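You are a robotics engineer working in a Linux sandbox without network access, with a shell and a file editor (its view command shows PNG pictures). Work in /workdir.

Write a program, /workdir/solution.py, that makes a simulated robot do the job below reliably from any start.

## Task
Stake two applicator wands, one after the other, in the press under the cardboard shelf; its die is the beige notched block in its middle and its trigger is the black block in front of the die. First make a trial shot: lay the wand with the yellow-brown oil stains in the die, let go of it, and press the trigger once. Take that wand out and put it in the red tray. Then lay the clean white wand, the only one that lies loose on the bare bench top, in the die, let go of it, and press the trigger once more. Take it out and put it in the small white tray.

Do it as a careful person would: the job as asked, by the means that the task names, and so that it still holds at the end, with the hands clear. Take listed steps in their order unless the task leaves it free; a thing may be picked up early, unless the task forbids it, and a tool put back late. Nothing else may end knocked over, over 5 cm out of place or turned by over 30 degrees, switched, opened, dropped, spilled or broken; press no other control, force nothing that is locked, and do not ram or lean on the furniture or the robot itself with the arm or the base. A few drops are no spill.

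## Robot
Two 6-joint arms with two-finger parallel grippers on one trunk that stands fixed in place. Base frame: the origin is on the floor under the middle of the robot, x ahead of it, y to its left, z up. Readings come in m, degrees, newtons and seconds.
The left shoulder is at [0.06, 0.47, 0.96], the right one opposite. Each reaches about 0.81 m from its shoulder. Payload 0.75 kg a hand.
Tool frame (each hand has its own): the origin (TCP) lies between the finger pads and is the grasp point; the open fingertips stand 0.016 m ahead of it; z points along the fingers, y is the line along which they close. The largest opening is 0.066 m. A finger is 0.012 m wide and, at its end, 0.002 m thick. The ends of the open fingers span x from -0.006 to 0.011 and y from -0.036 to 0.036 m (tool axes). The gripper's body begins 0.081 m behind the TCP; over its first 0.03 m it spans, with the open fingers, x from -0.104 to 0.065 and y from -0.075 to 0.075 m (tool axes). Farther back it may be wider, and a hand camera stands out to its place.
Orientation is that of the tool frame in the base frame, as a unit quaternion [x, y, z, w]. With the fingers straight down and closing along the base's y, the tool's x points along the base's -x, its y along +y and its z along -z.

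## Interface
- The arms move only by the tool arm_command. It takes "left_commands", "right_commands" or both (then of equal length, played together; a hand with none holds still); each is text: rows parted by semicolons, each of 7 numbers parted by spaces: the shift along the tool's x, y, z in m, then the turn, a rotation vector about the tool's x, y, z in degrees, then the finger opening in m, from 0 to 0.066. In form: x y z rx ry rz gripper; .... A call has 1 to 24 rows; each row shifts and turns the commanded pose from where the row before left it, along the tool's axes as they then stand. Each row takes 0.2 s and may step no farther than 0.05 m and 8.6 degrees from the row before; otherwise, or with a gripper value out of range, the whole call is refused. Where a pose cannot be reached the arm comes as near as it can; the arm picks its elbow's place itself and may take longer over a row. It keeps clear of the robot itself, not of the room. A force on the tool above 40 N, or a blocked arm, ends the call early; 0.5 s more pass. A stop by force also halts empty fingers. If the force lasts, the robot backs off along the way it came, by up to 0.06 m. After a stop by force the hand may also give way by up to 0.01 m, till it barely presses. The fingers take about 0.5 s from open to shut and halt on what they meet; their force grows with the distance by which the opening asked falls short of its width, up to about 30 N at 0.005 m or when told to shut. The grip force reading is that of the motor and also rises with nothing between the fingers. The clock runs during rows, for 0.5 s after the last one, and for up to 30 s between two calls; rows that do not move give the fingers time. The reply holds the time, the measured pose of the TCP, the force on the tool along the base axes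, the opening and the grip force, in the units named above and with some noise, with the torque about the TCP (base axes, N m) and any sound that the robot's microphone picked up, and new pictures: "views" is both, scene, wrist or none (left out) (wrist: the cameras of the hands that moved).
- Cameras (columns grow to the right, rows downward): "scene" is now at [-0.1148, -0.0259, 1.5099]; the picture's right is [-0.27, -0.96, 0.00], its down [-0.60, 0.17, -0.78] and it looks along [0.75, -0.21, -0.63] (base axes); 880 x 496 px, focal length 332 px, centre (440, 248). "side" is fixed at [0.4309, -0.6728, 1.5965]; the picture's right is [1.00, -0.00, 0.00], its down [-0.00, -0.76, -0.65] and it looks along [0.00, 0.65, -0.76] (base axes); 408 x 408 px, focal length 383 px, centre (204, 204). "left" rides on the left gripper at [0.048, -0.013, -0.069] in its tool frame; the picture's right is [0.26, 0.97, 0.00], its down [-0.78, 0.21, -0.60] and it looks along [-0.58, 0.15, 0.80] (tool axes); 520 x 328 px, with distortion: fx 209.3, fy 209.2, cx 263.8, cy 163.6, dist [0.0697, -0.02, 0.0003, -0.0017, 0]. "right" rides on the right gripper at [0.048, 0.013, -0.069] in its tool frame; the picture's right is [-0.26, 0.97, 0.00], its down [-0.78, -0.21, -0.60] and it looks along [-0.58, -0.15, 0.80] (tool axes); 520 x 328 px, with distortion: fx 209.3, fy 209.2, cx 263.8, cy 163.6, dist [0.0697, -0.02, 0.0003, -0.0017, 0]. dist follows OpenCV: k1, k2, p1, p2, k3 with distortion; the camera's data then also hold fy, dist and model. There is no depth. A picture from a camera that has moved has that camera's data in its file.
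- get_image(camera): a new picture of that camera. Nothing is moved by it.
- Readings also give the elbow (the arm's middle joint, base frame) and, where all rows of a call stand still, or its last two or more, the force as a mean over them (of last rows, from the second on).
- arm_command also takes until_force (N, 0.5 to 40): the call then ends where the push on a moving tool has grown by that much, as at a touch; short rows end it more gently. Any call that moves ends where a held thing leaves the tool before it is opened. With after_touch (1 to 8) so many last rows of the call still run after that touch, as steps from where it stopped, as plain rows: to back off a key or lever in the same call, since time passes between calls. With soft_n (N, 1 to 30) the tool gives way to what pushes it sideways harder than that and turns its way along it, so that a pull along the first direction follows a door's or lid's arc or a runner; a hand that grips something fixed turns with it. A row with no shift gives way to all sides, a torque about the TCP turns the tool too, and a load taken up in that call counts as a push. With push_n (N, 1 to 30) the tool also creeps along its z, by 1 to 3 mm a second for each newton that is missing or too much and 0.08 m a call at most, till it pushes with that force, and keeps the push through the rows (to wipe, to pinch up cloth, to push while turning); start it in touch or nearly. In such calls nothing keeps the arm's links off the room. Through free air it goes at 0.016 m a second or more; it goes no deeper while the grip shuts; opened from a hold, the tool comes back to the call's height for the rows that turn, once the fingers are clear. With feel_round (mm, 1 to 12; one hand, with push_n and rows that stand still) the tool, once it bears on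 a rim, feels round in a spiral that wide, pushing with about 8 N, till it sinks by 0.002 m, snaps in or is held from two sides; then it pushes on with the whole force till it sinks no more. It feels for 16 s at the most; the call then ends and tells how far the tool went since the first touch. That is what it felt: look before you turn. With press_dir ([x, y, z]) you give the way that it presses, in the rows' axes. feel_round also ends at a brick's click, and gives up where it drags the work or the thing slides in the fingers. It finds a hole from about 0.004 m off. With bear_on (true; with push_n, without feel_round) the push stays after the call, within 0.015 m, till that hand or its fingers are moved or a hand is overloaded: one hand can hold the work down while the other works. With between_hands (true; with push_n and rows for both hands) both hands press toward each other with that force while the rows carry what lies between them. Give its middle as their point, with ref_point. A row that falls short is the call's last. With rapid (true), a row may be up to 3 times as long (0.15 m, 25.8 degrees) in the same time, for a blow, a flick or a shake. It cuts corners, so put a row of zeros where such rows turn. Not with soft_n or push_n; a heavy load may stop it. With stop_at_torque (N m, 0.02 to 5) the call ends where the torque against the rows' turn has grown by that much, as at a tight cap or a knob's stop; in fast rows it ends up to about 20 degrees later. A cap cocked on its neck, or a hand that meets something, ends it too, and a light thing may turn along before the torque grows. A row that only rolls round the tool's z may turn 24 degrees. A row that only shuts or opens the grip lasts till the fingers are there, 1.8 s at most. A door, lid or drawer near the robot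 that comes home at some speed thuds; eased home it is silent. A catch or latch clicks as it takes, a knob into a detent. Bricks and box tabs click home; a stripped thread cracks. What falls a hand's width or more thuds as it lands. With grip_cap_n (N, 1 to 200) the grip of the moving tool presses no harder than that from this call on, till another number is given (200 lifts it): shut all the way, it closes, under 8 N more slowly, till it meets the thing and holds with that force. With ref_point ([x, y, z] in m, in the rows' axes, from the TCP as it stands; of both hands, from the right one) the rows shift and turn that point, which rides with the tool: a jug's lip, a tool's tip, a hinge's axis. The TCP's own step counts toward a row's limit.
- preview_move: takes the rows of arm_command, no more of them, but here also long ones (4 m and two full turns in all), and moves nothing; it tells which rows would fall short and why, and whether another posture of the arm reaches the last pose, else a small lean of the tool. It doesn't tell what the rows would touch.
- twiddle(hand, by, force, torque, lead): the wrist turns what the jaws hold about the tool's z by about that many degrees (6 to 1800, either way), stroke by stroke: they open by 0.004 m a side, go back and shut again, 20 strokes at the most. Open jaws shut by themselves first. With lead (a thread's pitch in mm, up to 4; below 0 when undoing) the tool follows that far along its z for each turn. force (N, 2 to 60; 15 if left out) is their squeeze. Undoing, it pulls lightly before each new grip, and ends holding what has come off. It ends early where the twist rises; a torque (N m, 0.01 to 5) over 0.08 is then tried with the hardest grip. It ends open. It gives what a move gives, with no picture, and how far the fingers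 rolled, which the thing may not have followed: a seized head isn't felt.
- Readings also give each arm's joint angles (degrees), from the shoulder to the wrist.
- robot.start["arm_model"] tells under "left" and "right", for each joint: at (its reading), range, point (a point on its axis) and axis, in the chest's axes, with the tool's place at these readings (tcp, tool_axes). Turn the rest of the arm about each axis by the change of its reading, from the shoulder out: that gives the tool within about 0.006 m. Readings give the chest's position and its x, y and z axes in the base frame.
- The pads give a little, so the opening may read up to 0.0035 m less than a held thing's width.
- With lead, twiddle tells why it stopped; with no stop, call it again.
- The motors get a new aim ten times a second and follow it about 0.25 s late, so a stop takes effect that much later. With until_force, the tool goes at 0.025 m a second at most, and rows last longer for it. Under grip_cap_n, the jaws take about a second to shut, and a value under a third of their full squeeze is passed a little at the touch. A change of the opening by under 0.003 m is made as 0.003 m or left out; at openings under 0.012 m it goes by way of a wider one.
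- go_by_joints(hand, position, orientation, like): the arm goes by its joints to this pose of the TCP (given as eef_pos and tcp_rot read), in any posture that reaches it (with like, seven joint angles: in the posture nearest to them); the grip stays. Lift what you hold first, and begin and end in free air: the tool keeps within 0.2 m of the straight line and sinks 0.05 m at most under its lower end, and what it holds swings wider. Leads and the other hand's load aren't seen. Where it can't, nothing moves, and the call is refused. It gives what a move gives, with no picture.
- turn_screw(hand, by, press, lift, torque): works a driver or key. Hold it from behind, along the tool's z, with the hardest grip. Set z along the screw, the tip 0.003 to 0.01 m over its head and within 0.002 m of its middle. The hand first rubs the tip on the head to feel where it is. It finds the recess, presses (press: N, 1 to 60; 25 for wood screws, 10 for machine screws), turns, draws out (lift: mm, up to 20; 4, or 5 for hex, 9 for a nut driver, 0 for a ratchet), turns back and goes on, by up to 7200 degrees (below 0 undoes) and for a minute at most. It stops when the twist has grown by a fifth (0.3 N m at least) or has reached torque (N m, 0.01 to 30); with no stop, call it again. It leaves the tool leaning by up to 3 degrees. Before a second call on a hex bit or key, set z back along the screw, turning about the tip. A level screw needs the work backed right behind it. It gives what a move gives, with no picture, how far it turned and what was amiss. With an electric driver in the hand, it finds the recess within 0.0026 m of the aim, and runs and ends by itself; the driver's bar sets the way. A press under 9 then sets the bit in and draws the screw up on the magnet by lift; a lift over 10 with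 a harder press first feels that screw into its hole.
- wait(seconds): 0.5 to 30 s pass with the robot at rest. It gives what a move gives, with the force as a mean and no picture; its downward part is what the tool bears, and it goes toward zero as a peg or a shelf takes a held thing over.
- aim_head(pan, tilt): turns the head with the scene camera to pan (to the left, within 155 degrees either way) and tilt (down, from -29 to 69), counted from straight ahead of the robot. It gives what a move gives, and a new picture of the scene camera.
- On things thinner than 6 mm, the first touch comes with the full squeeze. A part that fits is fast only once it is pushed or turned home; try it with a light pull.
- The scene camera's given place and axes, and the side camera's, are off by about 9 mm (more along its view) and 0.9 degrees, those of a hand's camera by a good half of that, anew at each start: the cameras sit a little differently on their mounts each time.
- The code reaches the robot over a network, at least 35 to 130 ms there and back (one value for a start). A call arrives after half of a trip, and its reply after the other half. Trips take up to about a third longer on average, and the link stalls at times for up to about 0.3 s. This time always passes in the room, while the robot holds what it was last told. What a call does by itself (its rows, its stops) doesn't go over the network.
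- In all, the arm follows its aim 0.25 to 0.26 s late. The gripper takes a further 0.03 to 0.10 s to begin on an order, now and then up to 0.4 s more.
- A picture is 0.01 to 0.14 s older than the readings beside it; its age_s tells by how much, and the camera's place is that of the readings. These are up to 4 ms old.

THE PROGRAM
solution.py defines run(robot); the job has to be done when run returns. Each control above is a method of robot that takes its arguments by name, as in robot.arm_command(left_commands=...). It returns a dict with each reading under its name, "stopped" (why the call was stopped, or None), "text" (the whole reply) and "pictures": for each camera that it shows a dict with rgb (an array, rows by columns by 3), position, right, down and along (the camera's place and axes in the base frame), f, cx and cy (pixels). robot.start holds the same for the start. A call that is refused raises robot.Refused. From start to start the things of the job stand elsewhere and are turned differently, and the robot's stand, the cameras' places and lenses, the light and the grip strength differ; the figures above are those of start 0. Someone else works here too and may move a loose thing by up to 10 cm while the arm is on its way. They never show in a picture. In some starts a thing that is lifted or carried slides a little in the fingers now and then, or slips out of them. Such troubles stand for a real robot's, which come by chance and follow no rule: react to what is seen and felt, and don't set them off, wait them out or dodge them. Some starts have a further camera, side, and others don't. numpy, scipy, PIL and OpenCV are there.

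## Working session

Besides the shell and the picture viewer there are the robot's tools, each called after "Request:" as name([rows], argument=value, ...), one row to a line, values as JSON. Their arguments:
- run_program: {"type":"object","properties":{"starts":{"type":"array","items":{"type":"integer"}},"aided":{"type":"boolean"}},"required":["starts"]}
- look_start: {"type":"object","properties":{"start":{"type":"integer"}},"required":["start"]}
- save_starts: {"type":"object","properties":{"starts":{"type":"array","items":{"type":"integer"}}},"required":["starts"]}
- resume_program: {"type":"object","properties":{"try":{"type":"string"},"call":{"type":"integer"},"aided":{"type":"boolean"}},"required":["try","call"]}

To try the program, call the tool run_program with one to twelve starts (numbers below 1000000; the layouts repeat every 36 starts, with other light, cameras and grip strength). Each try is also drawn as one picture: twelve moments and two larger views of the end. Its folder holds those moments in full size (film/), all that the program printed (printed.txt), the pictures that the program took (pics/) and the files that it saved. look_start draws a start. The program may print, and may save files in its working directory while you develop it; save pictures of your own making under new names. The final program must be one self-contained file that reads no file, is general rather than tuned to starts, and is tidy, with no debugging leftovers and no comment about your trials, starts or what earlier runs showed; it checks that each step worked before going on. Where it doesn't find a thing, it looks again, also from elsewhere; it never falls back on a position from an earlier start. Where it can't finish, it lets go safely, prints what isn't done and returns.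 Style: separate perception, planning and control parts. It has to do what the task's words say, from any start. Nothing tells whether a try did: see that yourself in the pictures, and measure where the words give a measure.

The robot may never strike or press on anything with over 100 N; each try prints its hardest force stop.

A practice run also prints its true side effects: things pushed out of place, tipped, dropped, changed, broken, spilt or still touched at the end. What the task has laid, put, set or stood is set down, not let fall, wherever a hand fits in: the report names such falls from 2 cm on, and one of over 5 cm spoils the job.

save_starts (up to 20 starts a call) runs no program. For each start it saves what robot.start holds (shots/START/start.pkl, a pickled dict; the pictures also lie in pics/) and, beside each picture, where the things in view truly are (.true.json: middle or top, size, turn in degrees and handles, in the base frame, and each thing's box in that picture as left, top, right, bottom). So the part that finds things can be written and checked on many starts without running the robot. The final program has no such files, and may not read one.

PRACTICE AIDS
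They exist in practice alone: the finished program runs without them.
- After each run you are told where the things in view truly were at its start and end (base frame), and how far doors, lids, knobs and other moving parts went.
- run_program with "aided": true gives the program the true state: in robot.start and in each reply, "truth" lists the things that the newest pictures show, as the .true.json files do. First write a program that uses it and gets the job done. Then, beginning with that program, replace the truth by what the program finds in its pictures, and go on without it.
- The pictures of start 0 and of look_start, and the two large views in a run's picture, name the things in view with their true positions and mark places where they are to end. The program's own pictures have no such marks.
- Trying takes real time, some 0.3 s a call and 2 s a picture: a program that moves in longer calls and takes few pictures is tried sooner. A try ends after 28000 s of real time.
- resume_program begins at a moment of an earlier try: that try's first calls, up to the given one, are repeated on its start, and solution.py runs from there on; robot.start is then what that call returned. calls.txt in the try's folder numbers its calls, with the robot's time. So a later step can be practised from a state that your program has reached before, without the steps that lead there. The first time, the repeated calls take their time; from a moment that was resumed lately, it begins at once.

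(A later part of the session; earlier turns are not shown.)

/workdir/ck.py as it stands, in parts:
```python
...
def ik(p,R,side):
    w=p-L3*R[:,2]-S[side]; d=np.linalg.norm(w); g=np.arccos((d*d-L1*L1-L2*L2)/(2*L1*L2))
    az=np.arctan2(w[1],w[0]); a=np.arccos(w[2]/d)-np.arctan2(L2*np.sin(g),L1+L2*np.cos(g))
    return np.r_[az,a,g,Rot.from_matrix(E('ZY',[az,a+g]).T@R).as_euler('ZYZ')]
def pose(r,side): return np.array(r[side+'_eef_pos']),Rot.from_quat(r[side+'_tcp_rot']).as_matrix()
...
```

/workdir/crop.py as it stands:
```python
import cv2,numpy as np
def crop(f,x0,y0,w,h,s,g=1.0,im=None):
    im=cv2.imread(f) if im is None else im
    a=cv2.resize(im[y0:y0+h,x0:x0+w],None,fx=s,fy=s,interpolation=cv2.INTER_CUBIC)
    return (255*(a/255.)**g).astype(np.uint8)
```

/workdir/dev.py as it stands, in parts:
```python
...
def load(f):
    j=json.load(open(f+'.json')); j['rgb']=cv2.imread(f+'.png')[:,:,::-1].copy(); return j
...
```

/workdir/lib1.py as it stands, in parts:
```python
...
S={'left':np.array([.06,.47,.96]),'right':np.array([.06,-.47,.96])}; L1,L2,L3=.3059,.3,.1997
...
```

View /workdir/tmp/m1.png

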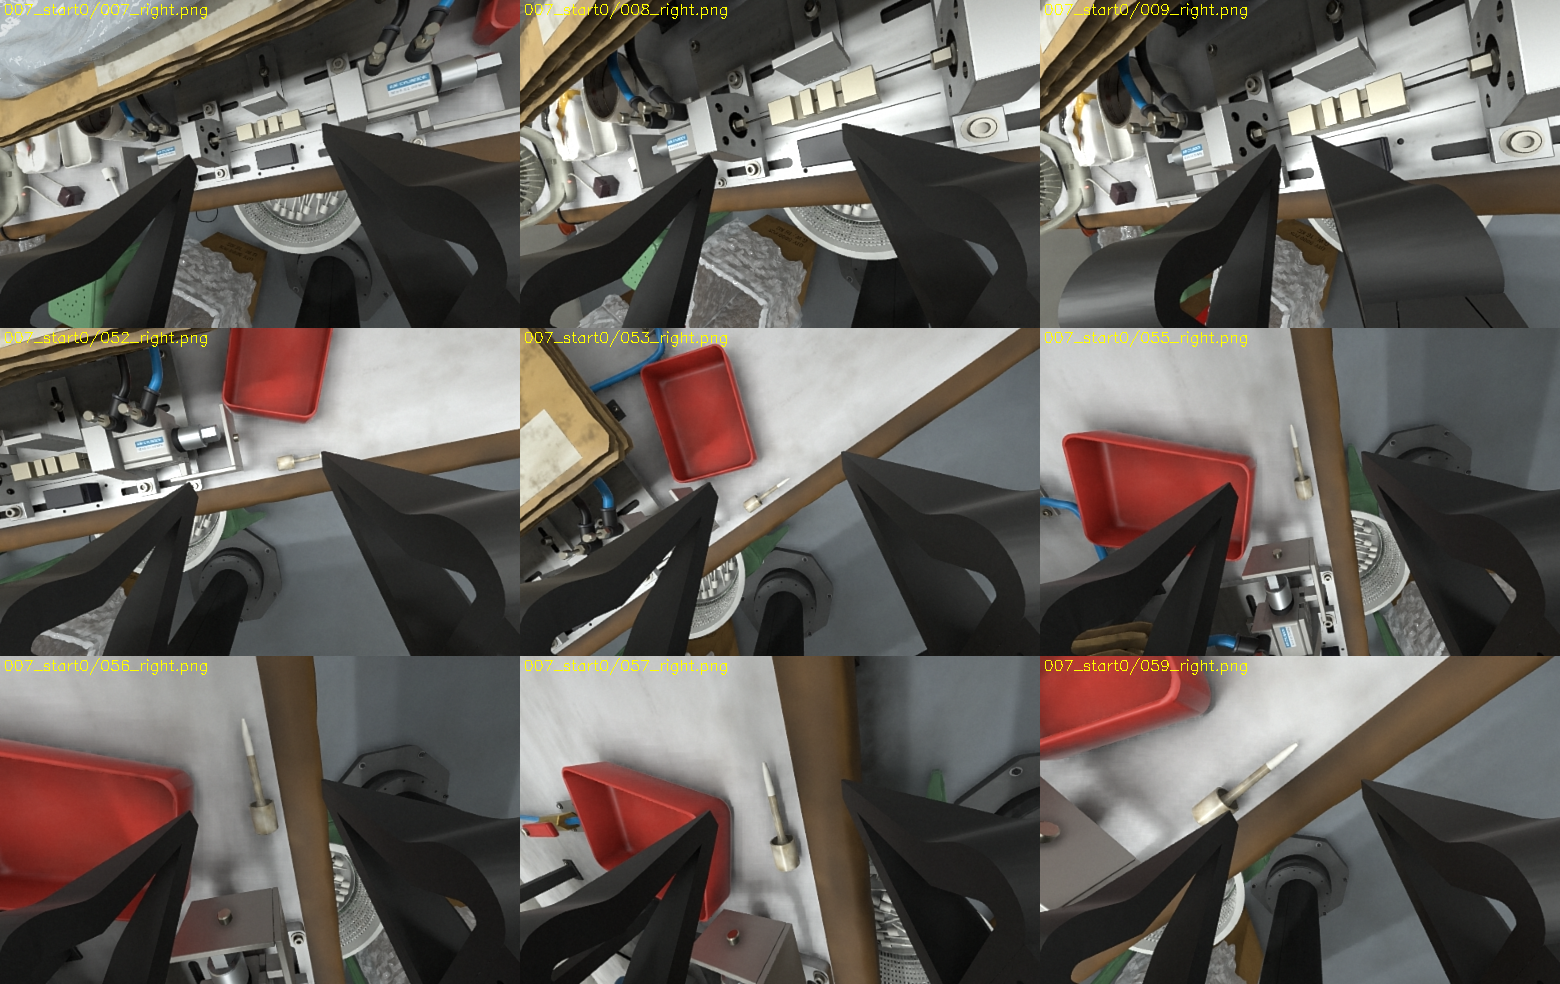

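```bash
cd /workdir; python3 - <<'E'
import cv2,numpy as np,json,pickle
from crop import crop
P='runs/006_start0/pics/'
ims=[crop(P+'%03d_right.png'%i,150,100,240,150,2.5,0.55) for i in (8,9,11,12)]
cv2.imwrite('tmp/m1.png',np.vstack([np.hstack(ims[:2]),np.hstack(ims[2:])]))
print(open(P+'008_right.json').read())
st=pickle.load(open('shots/0/start.pkl','rb')); print(st['arm_model']['right'])
E
```

```text
{"position": [0.5398, -0.4558, 1.0356], "right": [-0.2927, -0.952, -0.0899], "down": [-0.8917, 0.2377, 0.3853], "along": [-0.3454, 0.193, -0.9184], "f": 209.3, "cx": 263.8, "cy": 163.6, "fy": 209.2, "dist": [0.0697, -0.02, 0.0003, -0.0017, 0], "model": "radial", "age_s": 0.11}
{'at': [59.86, 11.32, 0.0, 72.38, 0.0, 96.99, 59.82], 'range': [[-175.0, 175.0], [-104.0, 70.0], [0.0, 0.0], [2.0, 178.0], [-175.0, 175.0], [-105.0, 126.0], [-175.0, 175.0]], 'point': [[0.06, -0.47, -0.048], [0.06, -0.47, 0.0], [0.06, -0.47, 0.0], [0.1189, -0.3686, 0.2825], [0.2187, -0.1967, 0.3045], [0.2686, -0.1107, 0.3154], [0.268, -0.1118, 0.2107]], 'axis': [[0.0, 0.0, 1.0], [-0.8648, 0.5022, 0.0], [0.0, 0.0, 0.0], [-0.8648, 0.5022, 0.0], [0.4991, 0.8595, 0.1099], [-0.8648, 0.5022, 0.0], [-0.006, -0.0102, -0.9999]], 'slides': [False, False, False, False, False, False, False], 'tcp': [0.2675, -0.1128, 0.1157], 'tool_axes': [[-1.0, 0.0001, 0.0052], [0.0001, 0.9999, -0.0102], [-0.0052, -0.0102, -0.9999]]}
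```

View /workdir/tmp/m1.png

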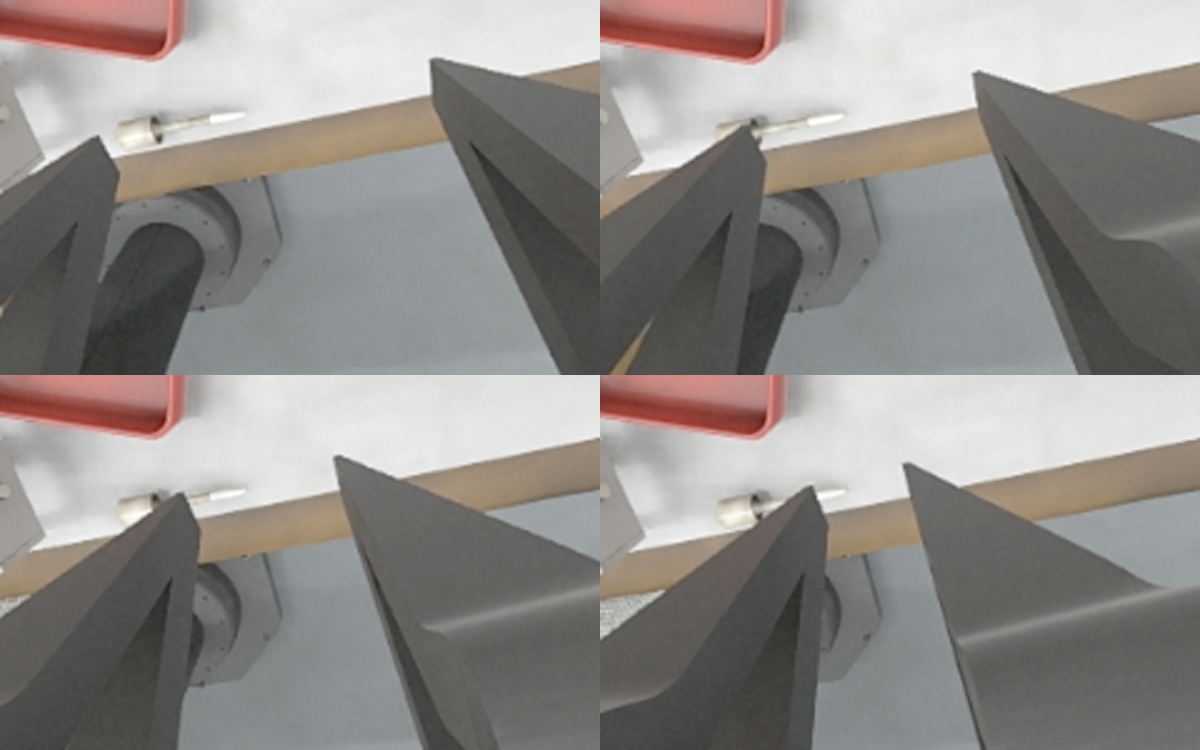

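```bash
mkdir -p /workdir/src; cd /workdir; cat > core0.py <<'E'
import numpy as np, cv2, pickle, json, glob
from scipy.optimize import least_squares
from scipy.spatial.transform import Rotation
np.set_printoptions(precision=4, suppress=True, linewidth=160)
def frame(R=np.eye(3), p=(0,0,0)):
    T=np.eye(4); T[:3,:3]=R; T[:3,3]=p; return T
def twist(x): return frame(Rotation.from_rotvec(x[3:]).as_matrix(), x[:3])
def apply(T,P): return np.asarray(P)@T[:3,:3].T+T[:3,3]
inv=np.linalg.inv
def tool_pose(r,side): return frame(Rotation.from_quat(r[side+'_tcp_rot']).as_matrix(), r[side+'_eef_pos'])
class Picture:
    def __init__(s,d):
        s.rgb=np.asarray(d['rgb']); U,_,V=np.linalg.svd(np.array([d['right'],d['down'],d['along']]).T)
        s.pose=frame(U@V,d['position'])
        s.f=np.array([d['f'],d.get('fy',d['f'])]); s.c=np.array([d['cx'],d['cy']]); s.k=np.array(d.get('dist',np.zeros(5)),float)
        im=cv2.GaussianBlur(s.rgb.astype(np.float32),(0,0),0.8)
        s.gx,s.gy=cv2.Sobel(im,-1,1,0)/8,cv2.Sobel(im,-1,0,1)/8
    def project(s,Q):
        z=np.maximum(Q[...,2],1e-4); x=np.clip(Q[...,0]/z,-2,2); y=np.clip(Q[...,1]/z,-2,2); r2=x*x+y*y; k1,k2,p1,p2,_=s.k
        m=np.minimum(r2,3); g=1+m*(k1+m*k2)
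        return np.stack([x*g+2*p1*x*y+p2*(r2+2*x*x),y*g+p1*(r2+2*y*y)+2*p2*x*y],-1)*s.f+s.c
    def rays(s,uv):
        K=np.array([[s.f[0],0,s.c[0]],[0,s.f[1],s.c[1]],[0,0,1]])
        n=cv2.undistortPoints(np.array(uv,float).reshape(-1,1,2),K,s.k)[:,0]
        return np.c_[n,np.ones(len(n))]
    def search(s,Q,D,r,full=10.):
        uv=s.project(Q); t=s.project(Q+D*1e-4)-uv; t/=np.linalg.norm(t,axis=1)[:,None]+1e-12; n=np.c_[-t[:,1],t[:,0]]
        k=np.arange(-r-.25,r+.26,.25); G=(uv[:,None]+n[:,None]*k[None,:,None]).astype(np.float32)
        gx=cv2.remap(s.gx,G[...,0],G[...,1],cv2.INTER_CUBIC); gy=cv2.remap(s.gy,G[...,0],G[...,1],cv2.INTER_CUBIC)
        gn=np.linalg.norm(gx*n[:,0,None,None]+gy*n[:,1,None,None],axis=2); gt=np.linalg.norm(gx*t[:,0,None,None]+gy*t[:,1,None,None],axis=2)
        pk=np.zeros_like(gn); pk[:,1:-1]=np.where((gn[:,1:-1]>=gn[:,2:])&(gn[:,1:-1]>gn[:,:-2]),(gn-gt)[:,1:-1],0)
        i=np.argmax(np.minimum(pk,2*full)*np.exp(-.5*(k/r/.7)**2),1); st=pk[np.arange(len(Q)),i]
        ins=(uv>2).all(1)&(uv<np.array(s.rgb.shape[1::-1])-3).all(1)
        return uv+n*k[i][:,None],n,np.clip((st-1.5)/(full-1.5),0,1)*ins
def draw(pic,Q,s=3,box=None,g=1.):
    im=cv2.resize((255*(pic.rgb[:,:,::-1]/255.)**g).astype(np.uint8),None,fx=s,fy=s,interpolation=cv2.INTER_CUBIC)
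    for u in pic.project(Q): cv2.circle(im,tuple(np.rint(((u+.5)*s-.5)*8).astype(int).tolist()),8,(0,0,255),-1,cv2.LINE_AA,3)
    if box is not None: x,y,w,h=box; im=im[int(y*s):int(y*s)+int(h*s),int(x*s):int(x*s)+int(w*s)]
    return im
def loadpic(f):
    j=json.load(open(f+'.json')); j['rgb']=cv2.imread(f+'.png')[:,:,::-1].copy(); return Picture(j)
def sheet(ims,cols,out):
    h=max(i.shape[0] for i in ims); w=max(i.shape[1] for i in ims)
    ims=[cv2.copyMakeBorder(i,0,h-i.shape[0],0,w-i.shape[1],0) for i in ims]
    while len(ims)%cols: ims.append(np.zeros_like(ims[0]))
    cv2.imwrite(out,np.vstack([np.hstack(ims[i:i+cols]) for i in range(0,len(ims),cols)]))
E
python3 - <<'E'
from core0 import *
for side in ('right','left'):
    M=[]
    for s in range(36):
        st=pickle.load(open('shots/%d/start.pkl'%s,'rb')); p=Picture(st['pictures'][side]); m=inv(tool_pose(st,side))@p.pose
        M.append(np.r_[m[:3,3]*1000,np.degrees(Rotation.from_matrix(m[:3,:3]).as_rotvec()),p.f,p.c,p.k[:2]])
    M=np.array(M); print(side,M.mean(0),M.std(0),sep='\n')
print(Rotation.from_rotvec(np.radians(M.mean(0)[3:6])).as_matrix().T)
ims=[]
for s in range(8):
    st=pickle.load(open('shots/%d/start.pkl'%s,'rb')); ims.append(st['pictures']['right' if s<4 else 'left']['rgb'][:,:,::-1][::1,::1][60:260,110:410])
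sheet(ims,4,'tmp/m1.png')
E
```

```text
right
[ 47.759   12.7167 -68.6766 -25.6491 -33.3933 100.8053 209.3    209.2    263.8    163.6      0.0697  -0.02  ]
[0.2898 0.2793 0.1563 0.0873 0.0714 0.0598 0.     0.     0.     0.     0.     0.    ]
left
[ 47.8573 -12.6557 -69.9259 -31.1501 -23.9553  72.4447 209.3    209.2    263.8    163.6      0.0697  -0.02  ]
[0.4592 0.4488 0.1739 0.0741 0.0724 0.0682 0.     0.     0.     0.     0.     0.    ]
[[ 0.256   0.9667 -0.0003]
 [-0.776   0.2053 -0.5964]
 [-0.5765  0.1529  0.8027]]
```

View /workdir/tmp/m1.png

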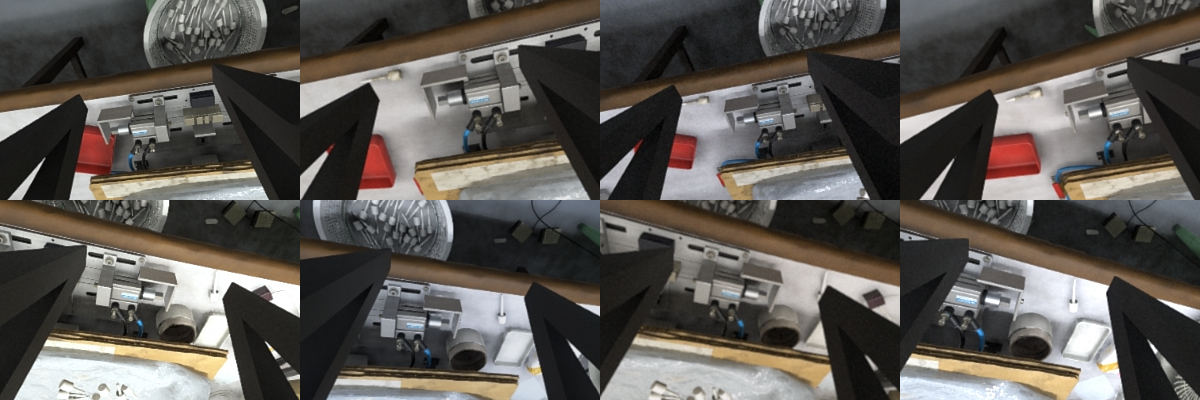

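```bash
cd /workdir; cat > fing.py <<'E'
from core0 import *
import os
NAMES='xu zu xl zl d t a b c e a2'.split()
m0=np.array([.005,.016,-.005,.016,0,.0015,.3,.3,.55,0.,.3])
def finger(m,op,camy):
    xu,zu,xl,zl,d,t,a,b,c,e,a2=m; P=[];D=[]
    for sg in (1,-1):
        U=np.array([xu,op/2+d,zu]); Lw=np.array([xl,op/2+d,zl]); O=U+[0,t,0]
        segs=[(O,O+.03*np.array([a2,c,-1]),30)]
        if op/2>sg*camy+.006: segs+=[(U,Lw,10),(Lw,Lw+.045*np.array([-b,e,-1]),30)]
        else: segs+=[(U,U+.025*np.array([a,e,-1]),30)]
        for A,B,n in segs:
            s=(np.arange(n)+1.5)/(n+2); P.append((A+np.outer(s,B-A))*[1,sg,1]); D.append(np.tile((B-A)/np.linalg.norm(B-A)*[1,sg,1],(n,1)))
    return np.vstack(P),np.vstack(D)
def groups():
    G=[]
    for run in ('006_start0','007_start0','007_start4','007_start11'):
        L=pickle.load(open('runs/%s/log.pkl'%run,'rb'))
        for side in ('right','left'):
            pics={}
            for e in L:
                if side in e['r'].get('pictures',{}):
                    d=e['r']['pictures'][side]; op=e['r'][side+'_opening']; pics.setdefault(round(op/.002),[]).append((op,d,e['r']))
            g=[]
            for k,v in pics.items():
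                if k<5: continue
                d=dict(v[0][1]); d['rgb']=np.mean([x[1]['rgb'] for x in v],0); p=Picture(d); p.op=np.mean([x[0] for x in v]); g.append(p)
                M=inv(tool_pose(v[0][2],side))@p.pose
            if g: G.append([run+side,M,M.copy(),sorted(g,key=lambda p:-p.op)])
    for s in range(36):
        st=pickle.load(open('shots/%d/start.pkl'%s,'rb'))
        for side in ('right','left'):
            p=Picture(st['pictures'][side]); p.op=st[side+'_opening']; M=inv(tool_pose(st,side))@p.pose; G.append(['%d'%s+side,M,M.copy(),[p]])
    return G
def coarse(p,M,m):
    P,D=finger(m,p.op,M[1,3]); g=np.stack([p.gx.mean(2),p.gy.mean(2)],-1); g/=np.sqrt((g**2).sum(2)+4)[...,None]
    J=np.stack([g[...,0]**2-g[...,1]**2,2*g[...,0]*g[...,1]],-1); J=cv2.GaussianBlur(J,(0,0),1.2)
    a=np.arange(-.016,.0161,.001); S=np.stack(np.meshgrid(a,a,a[::2]),-1).reshape(-1,3)
    Q=apply(inv(M),P[::2]); Dq=D[::2]@M[:3,:3]; t=p.project(Q+Dq*1e-4)-p.project(Q); an=2*np.arctan2(t[:,1],t[:,0])
    uv=np.rint(p.project(Q[None]-S[:,None])).astype(int); j=J[np.clip(uv[...,1],0,327),np.clip(uv[...,0],0,519)]
    sc=-(j[...,0]*np.cos(an)+j[...,1]*np.sin(an)).mean(1); i=sc.argmax()
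    return M@frame(p=S[i]),sc[i]
def observe(g,m,r):
    O=[]
    for p in g[3]:
        P,D=finger(m,p.op,g[1][1,3]); O.append(p.search(apply(inv(g[2]),P),D@g[2][:3,:3],r))
    return O
def resid(g,m,O,M):
    r=[]
    for p,(q,n,w) in zip(g[3],O):
        P,D=finger(m,p.op,g[1][1,3]); r.append(w*((p.project(apply(inv(M),P))-q)*n).sum(1))
    return np.concatenate(r)
def rel(g,M):
    X=inv(g[1])@M; return np.r_[X[:3,3],Rotation.from_matrix(X[:3,:3]).as_rotvec()]
SIG=np.array([.005]*3+[.007]*3)
if __name__=='__main__':
    G=groups(); m=m0.copy(); import sys
    if os.path.exists('tmp/fing.npy'): m=np.load('tmp/fing.npy')
    else: G=G[:7]
    for g in G: g[2],g_=coarse(g[3][0],g[1],m); g.append(g_)
    for r in (8,6,4,3,2,2,1.5,1.5):
        # Gauss-Newton with Schur-free dense solve
        n=len(m); H=np.zeros((n+6*len(G),)*2); b=np.zeros(len(H)); fr=[]
        for k,g in enumerate(G):
            O=observe(g,m,r); f=lambda x:resid(g,m+x[:n],O,g[2]@twist(x[n:]))
            e=f(np.zeros(n+6)); J=np.array([(f(np.eye(n+6)[i]*1e-5)-e)/1e-5 for i in range(n+6)]).T
            w=1/(1+(e/max(.3,r/5))**2)/.6**2; ww=np.concatenate([o[2] for o in O]); fr.append((ww*(abs(e)<.6)).mean())
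            if r<4 and fr[-1]<.3: w*=0
            ix=np.r_[:n,n+6*k:n+6*k+6]; H[np.ix_(ix,ix)]+=J.T@(J*w[:,None]); b[ix]-=J.T@(w*e)
            ix=ix[n:]; H[ix,ix]+=1/SIG**2; b[ix]-=rel(g,g[2])/SIG**2
        ps=np.array([.003]*4+[.002,.002,.2,.2,.2,.05,.2]); H[range(n),range(n)]+=1/ps**2; b[:n]-=(m-m0)/ps**2
        x=np.linalg.solve(H,b); m+=x[:n]
        for k,g in enumerate(G): g[2]=g[2]@twist(x[n+6*k:n+6*k+6])
        print(r,m,np.round(np.median(fr),2))
    np.save('tmp/fing.npy',m); print('sd',np.sqrt(np.diag(inv(H))[:n]))
    A=np.array([np.r_[(g[2][:3,3]-g[1][:3,3])*1000,np.degrees(rel(g,g[2])[3:]),f] for g,f in zip(G,fr)])
    for g,a in list(zip(G,A))[:8]: print(g[0],a.round(2))
    ok=A[:,6]>.3; print(ok.sum(),len(ok),A[ok].mean(0),A[ok].std(0))
    sheet([draw(p,apply(inv(g[2]),finger(m,p.op,g[1][1,3])[0]),2,(130,90,250,170),.6) for g in G[:3] for p in g[3]][:6],3,'tmp/m1.png')
E
rm -f tmp/fing.npy; python3 fing.py | tail -12; python3 fing.py | tail -14
```

```text
2 [ 0.0057  0.0164 -0.0041  0.0164 -0.0001  0.0019 -0.7928  0.3672  0.4517  0.1012  0.1946] 0.91
1.5 [ 0.0057  0.0164 -0.0041  0.0164 -0.0001  0.0018 -0.7681  0.3663  0.4507  0.1008  0.1949] 0.92
1.5 [ 0.0057  0.0164 -0.0041  0.0164 -0.0001  0.0018 -0.7656  0.3658  0.4497  0.1005  0.1953] 0.92
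sd [0.0015 0.0015 0.0015 0.0015 0.     0.0002 0.0429 0.006  0.0082 0.0021 0.0047]
006_start0right [ 6.03  5.32 -2.98 -0.03  0.46 -0.05  0.9 ]
006_start0left [0.   0.   0.   0.   0.   0.   0.05]
007_start0right [ 6.01  4.89 -3.15  0.08  0.45  0.03  0.99]
007_start0left [-3.68  4.36  4.08  0.02 -0.13  0.18  0.92]
007_start4right [-5.34  5.52  0.1  -0.3   0.21  0.71  0.95]
007_start4left [-3.2  -2.1   1.68  0.32  0.07 -0.2   0.96]
007_start11right [-4.07 -2.96 -1.86 -0.04 -0.61  0.16  0.89]
6 7 [-0.7083  2.5053 -0.3534  0.0089  0.0755  0.1385  0.9355] [4.8002 3.5881 2.6142 0.1829 0.3685 0.2872 0.033 ]
2 [ 0.0085  0.0148 -0.0012  0.0147 -0.0001  0.002  -0.7749  0.3612  0.4396  0.0991  0.1983] 0.86
2 [ 0.0085  0.0148 -0.0012  0.0147 -0.0001  0.002  -0.7764  0.3608  0.4385  0.0989  0.1987] 0.86
1.5 [ 0.0085  0.0147 -0.0012  0.0147 -0.0001  0.002  -0.7537  0.3604  0.4387  0.0987  0.1987] 0.86
1.5 [ 0.0085  0.0147 -0.0012  0.0147 -0.0001  0.002  -0.7429  0.3602  0.4384  0.0986  0.1988] 0.86
sd [0.0005 0.0005 0.0005 0.0006 0.     0.0001 0.0423 0.003  0.0059 0.0014 0.0022]
006_start0right [ 8.92  5.26 -4.77  0.04  0.48 -0.05  0.91]
006_start0left [-0.72  4.41  2.13  0.04 -0.34  0.33  0.74]
007_start0right [ 8.92  4.83 -4.91  0.12  0.48  0.03  0.99]
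007_start0left [-0.74  4.38  2.34  0.03 -0.14  0.18  0.92]
007_start4right [-2.35  5.43 -1.65 -0.29  0.26  0.73  0.95]
007_start4left [-0.25 -2.06 -0.06  0.34  0.05 -0.21  0.97]
007_start11right [-1.11 -2.96 -3.59 -0.05 -0.61  0.17  0.89]
007_start11left [ 0.46 -1.77 -0.08  0.22  0.07  0.11  1.  ]
80 80 [-0.2531  0.5634  0.0957 -0.0064  0.0686 -0.0155  0.8271] [3.8    3.3346 5.3815 0.1917 0.3363 0.3178 0.1012]
```

```bash
cd /workdir; python3 - <<'E'
from core0 import *
from crop import crop
P='runs/007_start0/pics/'
ims=[crop(P+'056_right.png',215,50,90,140,4),crop(P+'057_right.png',220,90,90,140,4),crop(P+'059_right.png',140,60,130,140,4),crop(P+'114_left.png',215,55,90,140,4,3),crop(P+'118_left.png',200,5,90,140,4,1.5)]
cv2.imwrite('tmp/m1.png',np.hstack(ims))
E
```

```text
(no output)
```

View /workdir/tmp/m1.png

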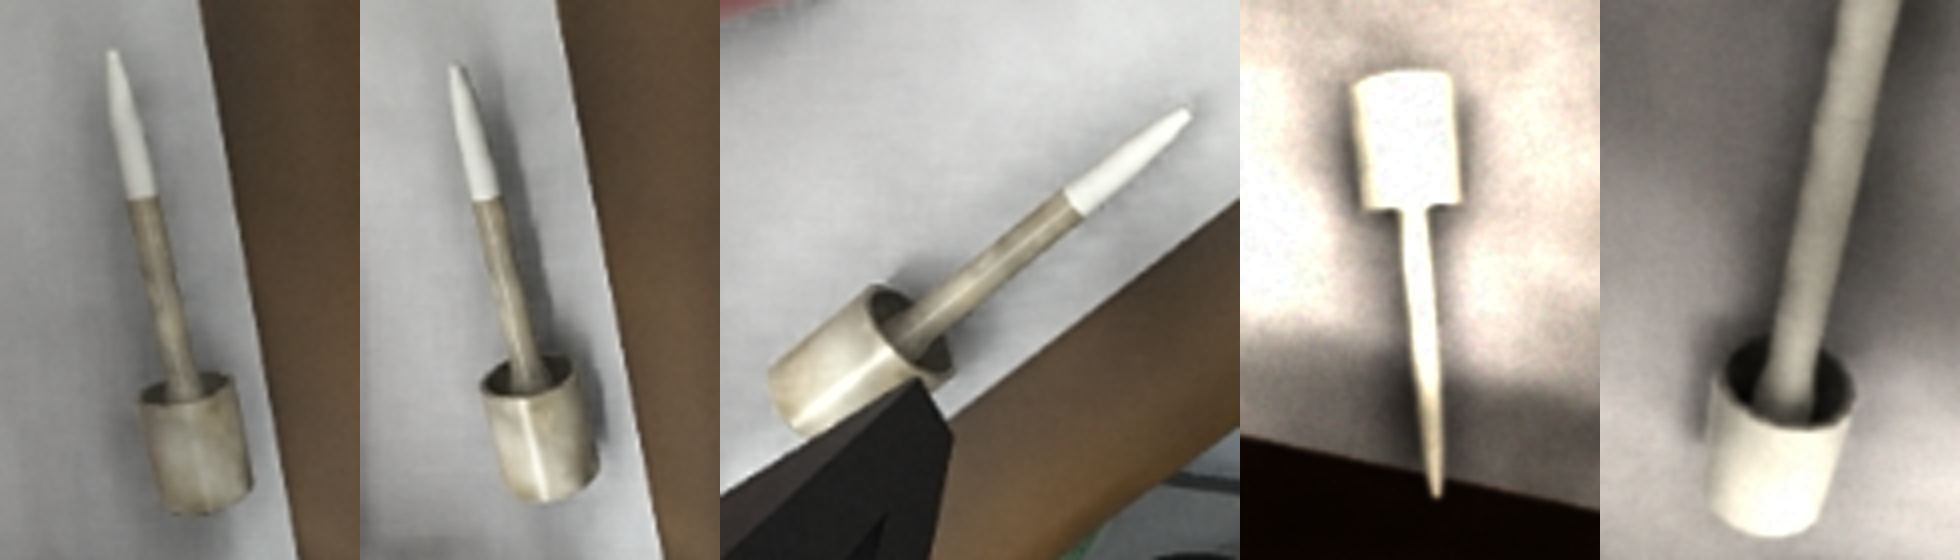

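```bash
cd /workdir; python3 - <<'E'
from core0 import *
for run in ('007_start0','007_start4'):
  L=pickle.load(open('runs/%s/log.pkl'%run,'rb'))
  for side in ('right','left'):
    M=[]
    for e in L:
        if side in e['r'].get('pictures',{}):
            p=Picture(e['r']['pictures'][side]); m=inv(tool_pose(e['r'],side))@p.pose
            M.append(np.r_[m[:3,3]*1000,np.degrees(Rotation.from_matrix(m[:3,:3]).as_rotvec())])
    M=np.array(M); print(run,side,M.mean(0).round(2),M.std(0).round(2))
from ck import fk,ik,pose
L=pickle.load(open('runs/008_start0/log.pkl','rb'))
for e in L[4:22]: print(e['r']['right_joint angles'],e['r']['right_tcp_rot'],e['r']['right_eef_pos'])
D=[]
for e in pickle.load(open('runs/007_start4/log.pkl','rb')):
    if e['side']:
        s=e['side']; D.append(np.degrees(ik(*pose(e['r'],s),s))-np.array(e['r'][s+'_joint angles'])[[0,1,3,4,5,6]])
D=(np.array(D)+90)%180-90; print(np.median(D,0),D.std(0))
E
```

```text
007_start0 right [ 47.75  12.68 -68.77 -25.67 -33.45 100.79] [0.17 0.27 0.18 0.09 0.05 0.06]
007_start0 left [ 48.16 -12.9  -69.74 -31.12 -24.    72.47] [0.4  0.45 0.2  0.09 0.06 0.06]
007_start4 right [ 47.33  12.58 -68.87 -25.7  -33.35 100.82] [0.12 0.24 0.17 0.06 0.06 0.06]
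007_start4 left [ 47.66 -12.61 -69.97 -31.2  -23.97  72.42] [0.22 0.26 0.23 0.05 0.07 0.07]
[54.2, 36.7, 0.0, 70.8, -28.4, 57.1, -113.4] [0.967, 0.0, 0.256, -0.004] [0.4591, -0.0522, 0.9016]
[54.3, 37.1, 0.0, 70.1, -28.5, 57.4, -113.2] [0.966, -0.001, 0.258, -0.003] [0.4598, -0.0503, 0.9013]
[54.3, 37.1, 0.0, 70.1, -28.5, 57.4, -113.2] [0.966, -0.001, 0.258, -0.003] [0.4599, -0.0502, 0.9013]
[54.3, 37.2, 0.0, 70.0, -28.5, 57.4, -113.2] [0.966, -0.001, 0.258, -0.003] [0.4599, -0.0501, 0.9014]
[54.3, 37.2, 0.0, 70.0, -28.5, 57.4, -113.2] [0.966, -0.001, 0.258, -0.003] [0.4599, -0.05, 0.9014]
[54.3, 37.2, 0.0, 70.0, -28.5, 57.4, -113.2] [0.966, -0.001, 0.258, -0.003] [0.46, -0.05, 0.9014]
[54.3, 37.2, 0.0, 70.0, -28.5, 57.4, -113.2] [0.966, -0.001, 0.258, -0.003] [0.46, -0.0499, 0.9014]
[54.4, 37.2, 0.0, 69.9, -28.5, 57.4, -113.2] [0.966, -0.001, 0.258, -0.003] [0.4603, -0.0497, 0.9015]
[54.4, 37.2, 0.0, 69.9, -28.5, 57.4, -113.2] [0.966, -0.001, 0.259, -0.004] [0.4603, -0.0496, 0.9014]
[54.4, 37.3, 0.0, 69.9, -28.6, 57.4, -113.2] [0.966, -0.001, 0.259, -0.004] [0.4604, -0.0495, 0.9014]
[54.4, 37.3, 0.0, 69.9, -28.6, 57.4, -113.2] [0.966, -0.001, 0.259, -0.004] [0.4604, -0.0495, 0.9013]
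[54.4, 37.3, 0.0, 69.8, -28.6, 57.4, -113.2] [0.966, -0.001, 0.259, -0.004] [0.4604, -0.0494, 0.9012]
[54.4, 37.3, 0.0, 69.8, -28.6, 57.5, -113.2] [0.966, -0.001, 0.259, -0.004] [0.4603, -0.0493, 0.9012]
[54.4, 37.3, 0.0, 69.7, -28.6, 57.6, -113.2] [0.966, -0.002, 0.258, -0.003] [0.4603, -0.0494, 0.9015]
[54.4, 37.3, 0.0, 69.7, -28.6, 57.6, -113.2] [0.966, -0.002, 0.258, -0.003] [0.4603, -0.0493, 0.9016]
[54.5, 37.4, 0.0, 69.6, -28.6, 57.7, -113.2] [0.966, -0.001, 0.258, -0.003] [0.4593, -0.0487, 0.9015]
[54.5, 37.4, 0.0, 69.6, -28.6, 57.7, -113.2] [0.966, -0.001, 0.258, -0.003] [0.4593, -0.0486, 0.9016]
[54.5, 37.4, 0.0, 69.6, -28.6, 57.7, -113.2] [0.966, -0.001, 0.258, -0.003] [0.4593, -0.0484, 0.9015]
[  0.0247  11.2312 -11.2184   0.1991  -0.0098   0.1001] [42.6967  0.0384  0.0598 32.6523  0.0814 21.8623]
```

```bash
cd /workdir; python3 - <<'E'
from core0 import *
from crop import crop
P='runs/007_start0/pics/'
ims=[crop(P+'053_right.png',105,5,150,160,3),crop(P+'112_left.png',195,0,150,160,3,2),crop('runs/007_start4/pics/'+sorted(glob.glob('runs/007_start4/pics/*left.png'))[6].split('/')[-1],195,0,150,160,3,1.5),crop(P+'008_right.png',160,10,360,190,2.5)]
cv2.imwrite('tmp/m1.png',np.hstack(ims[:3])); 
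ims2=[crop(P+'007_right.png',140,20,340,170,2),crop(P+'066_left.png',40,10,340,170,2)]
sheet([np.hstack(ims[:3]),np.hstack(ims2)],1,'tmp/m1.png')
E
```

```text
(no output)
```

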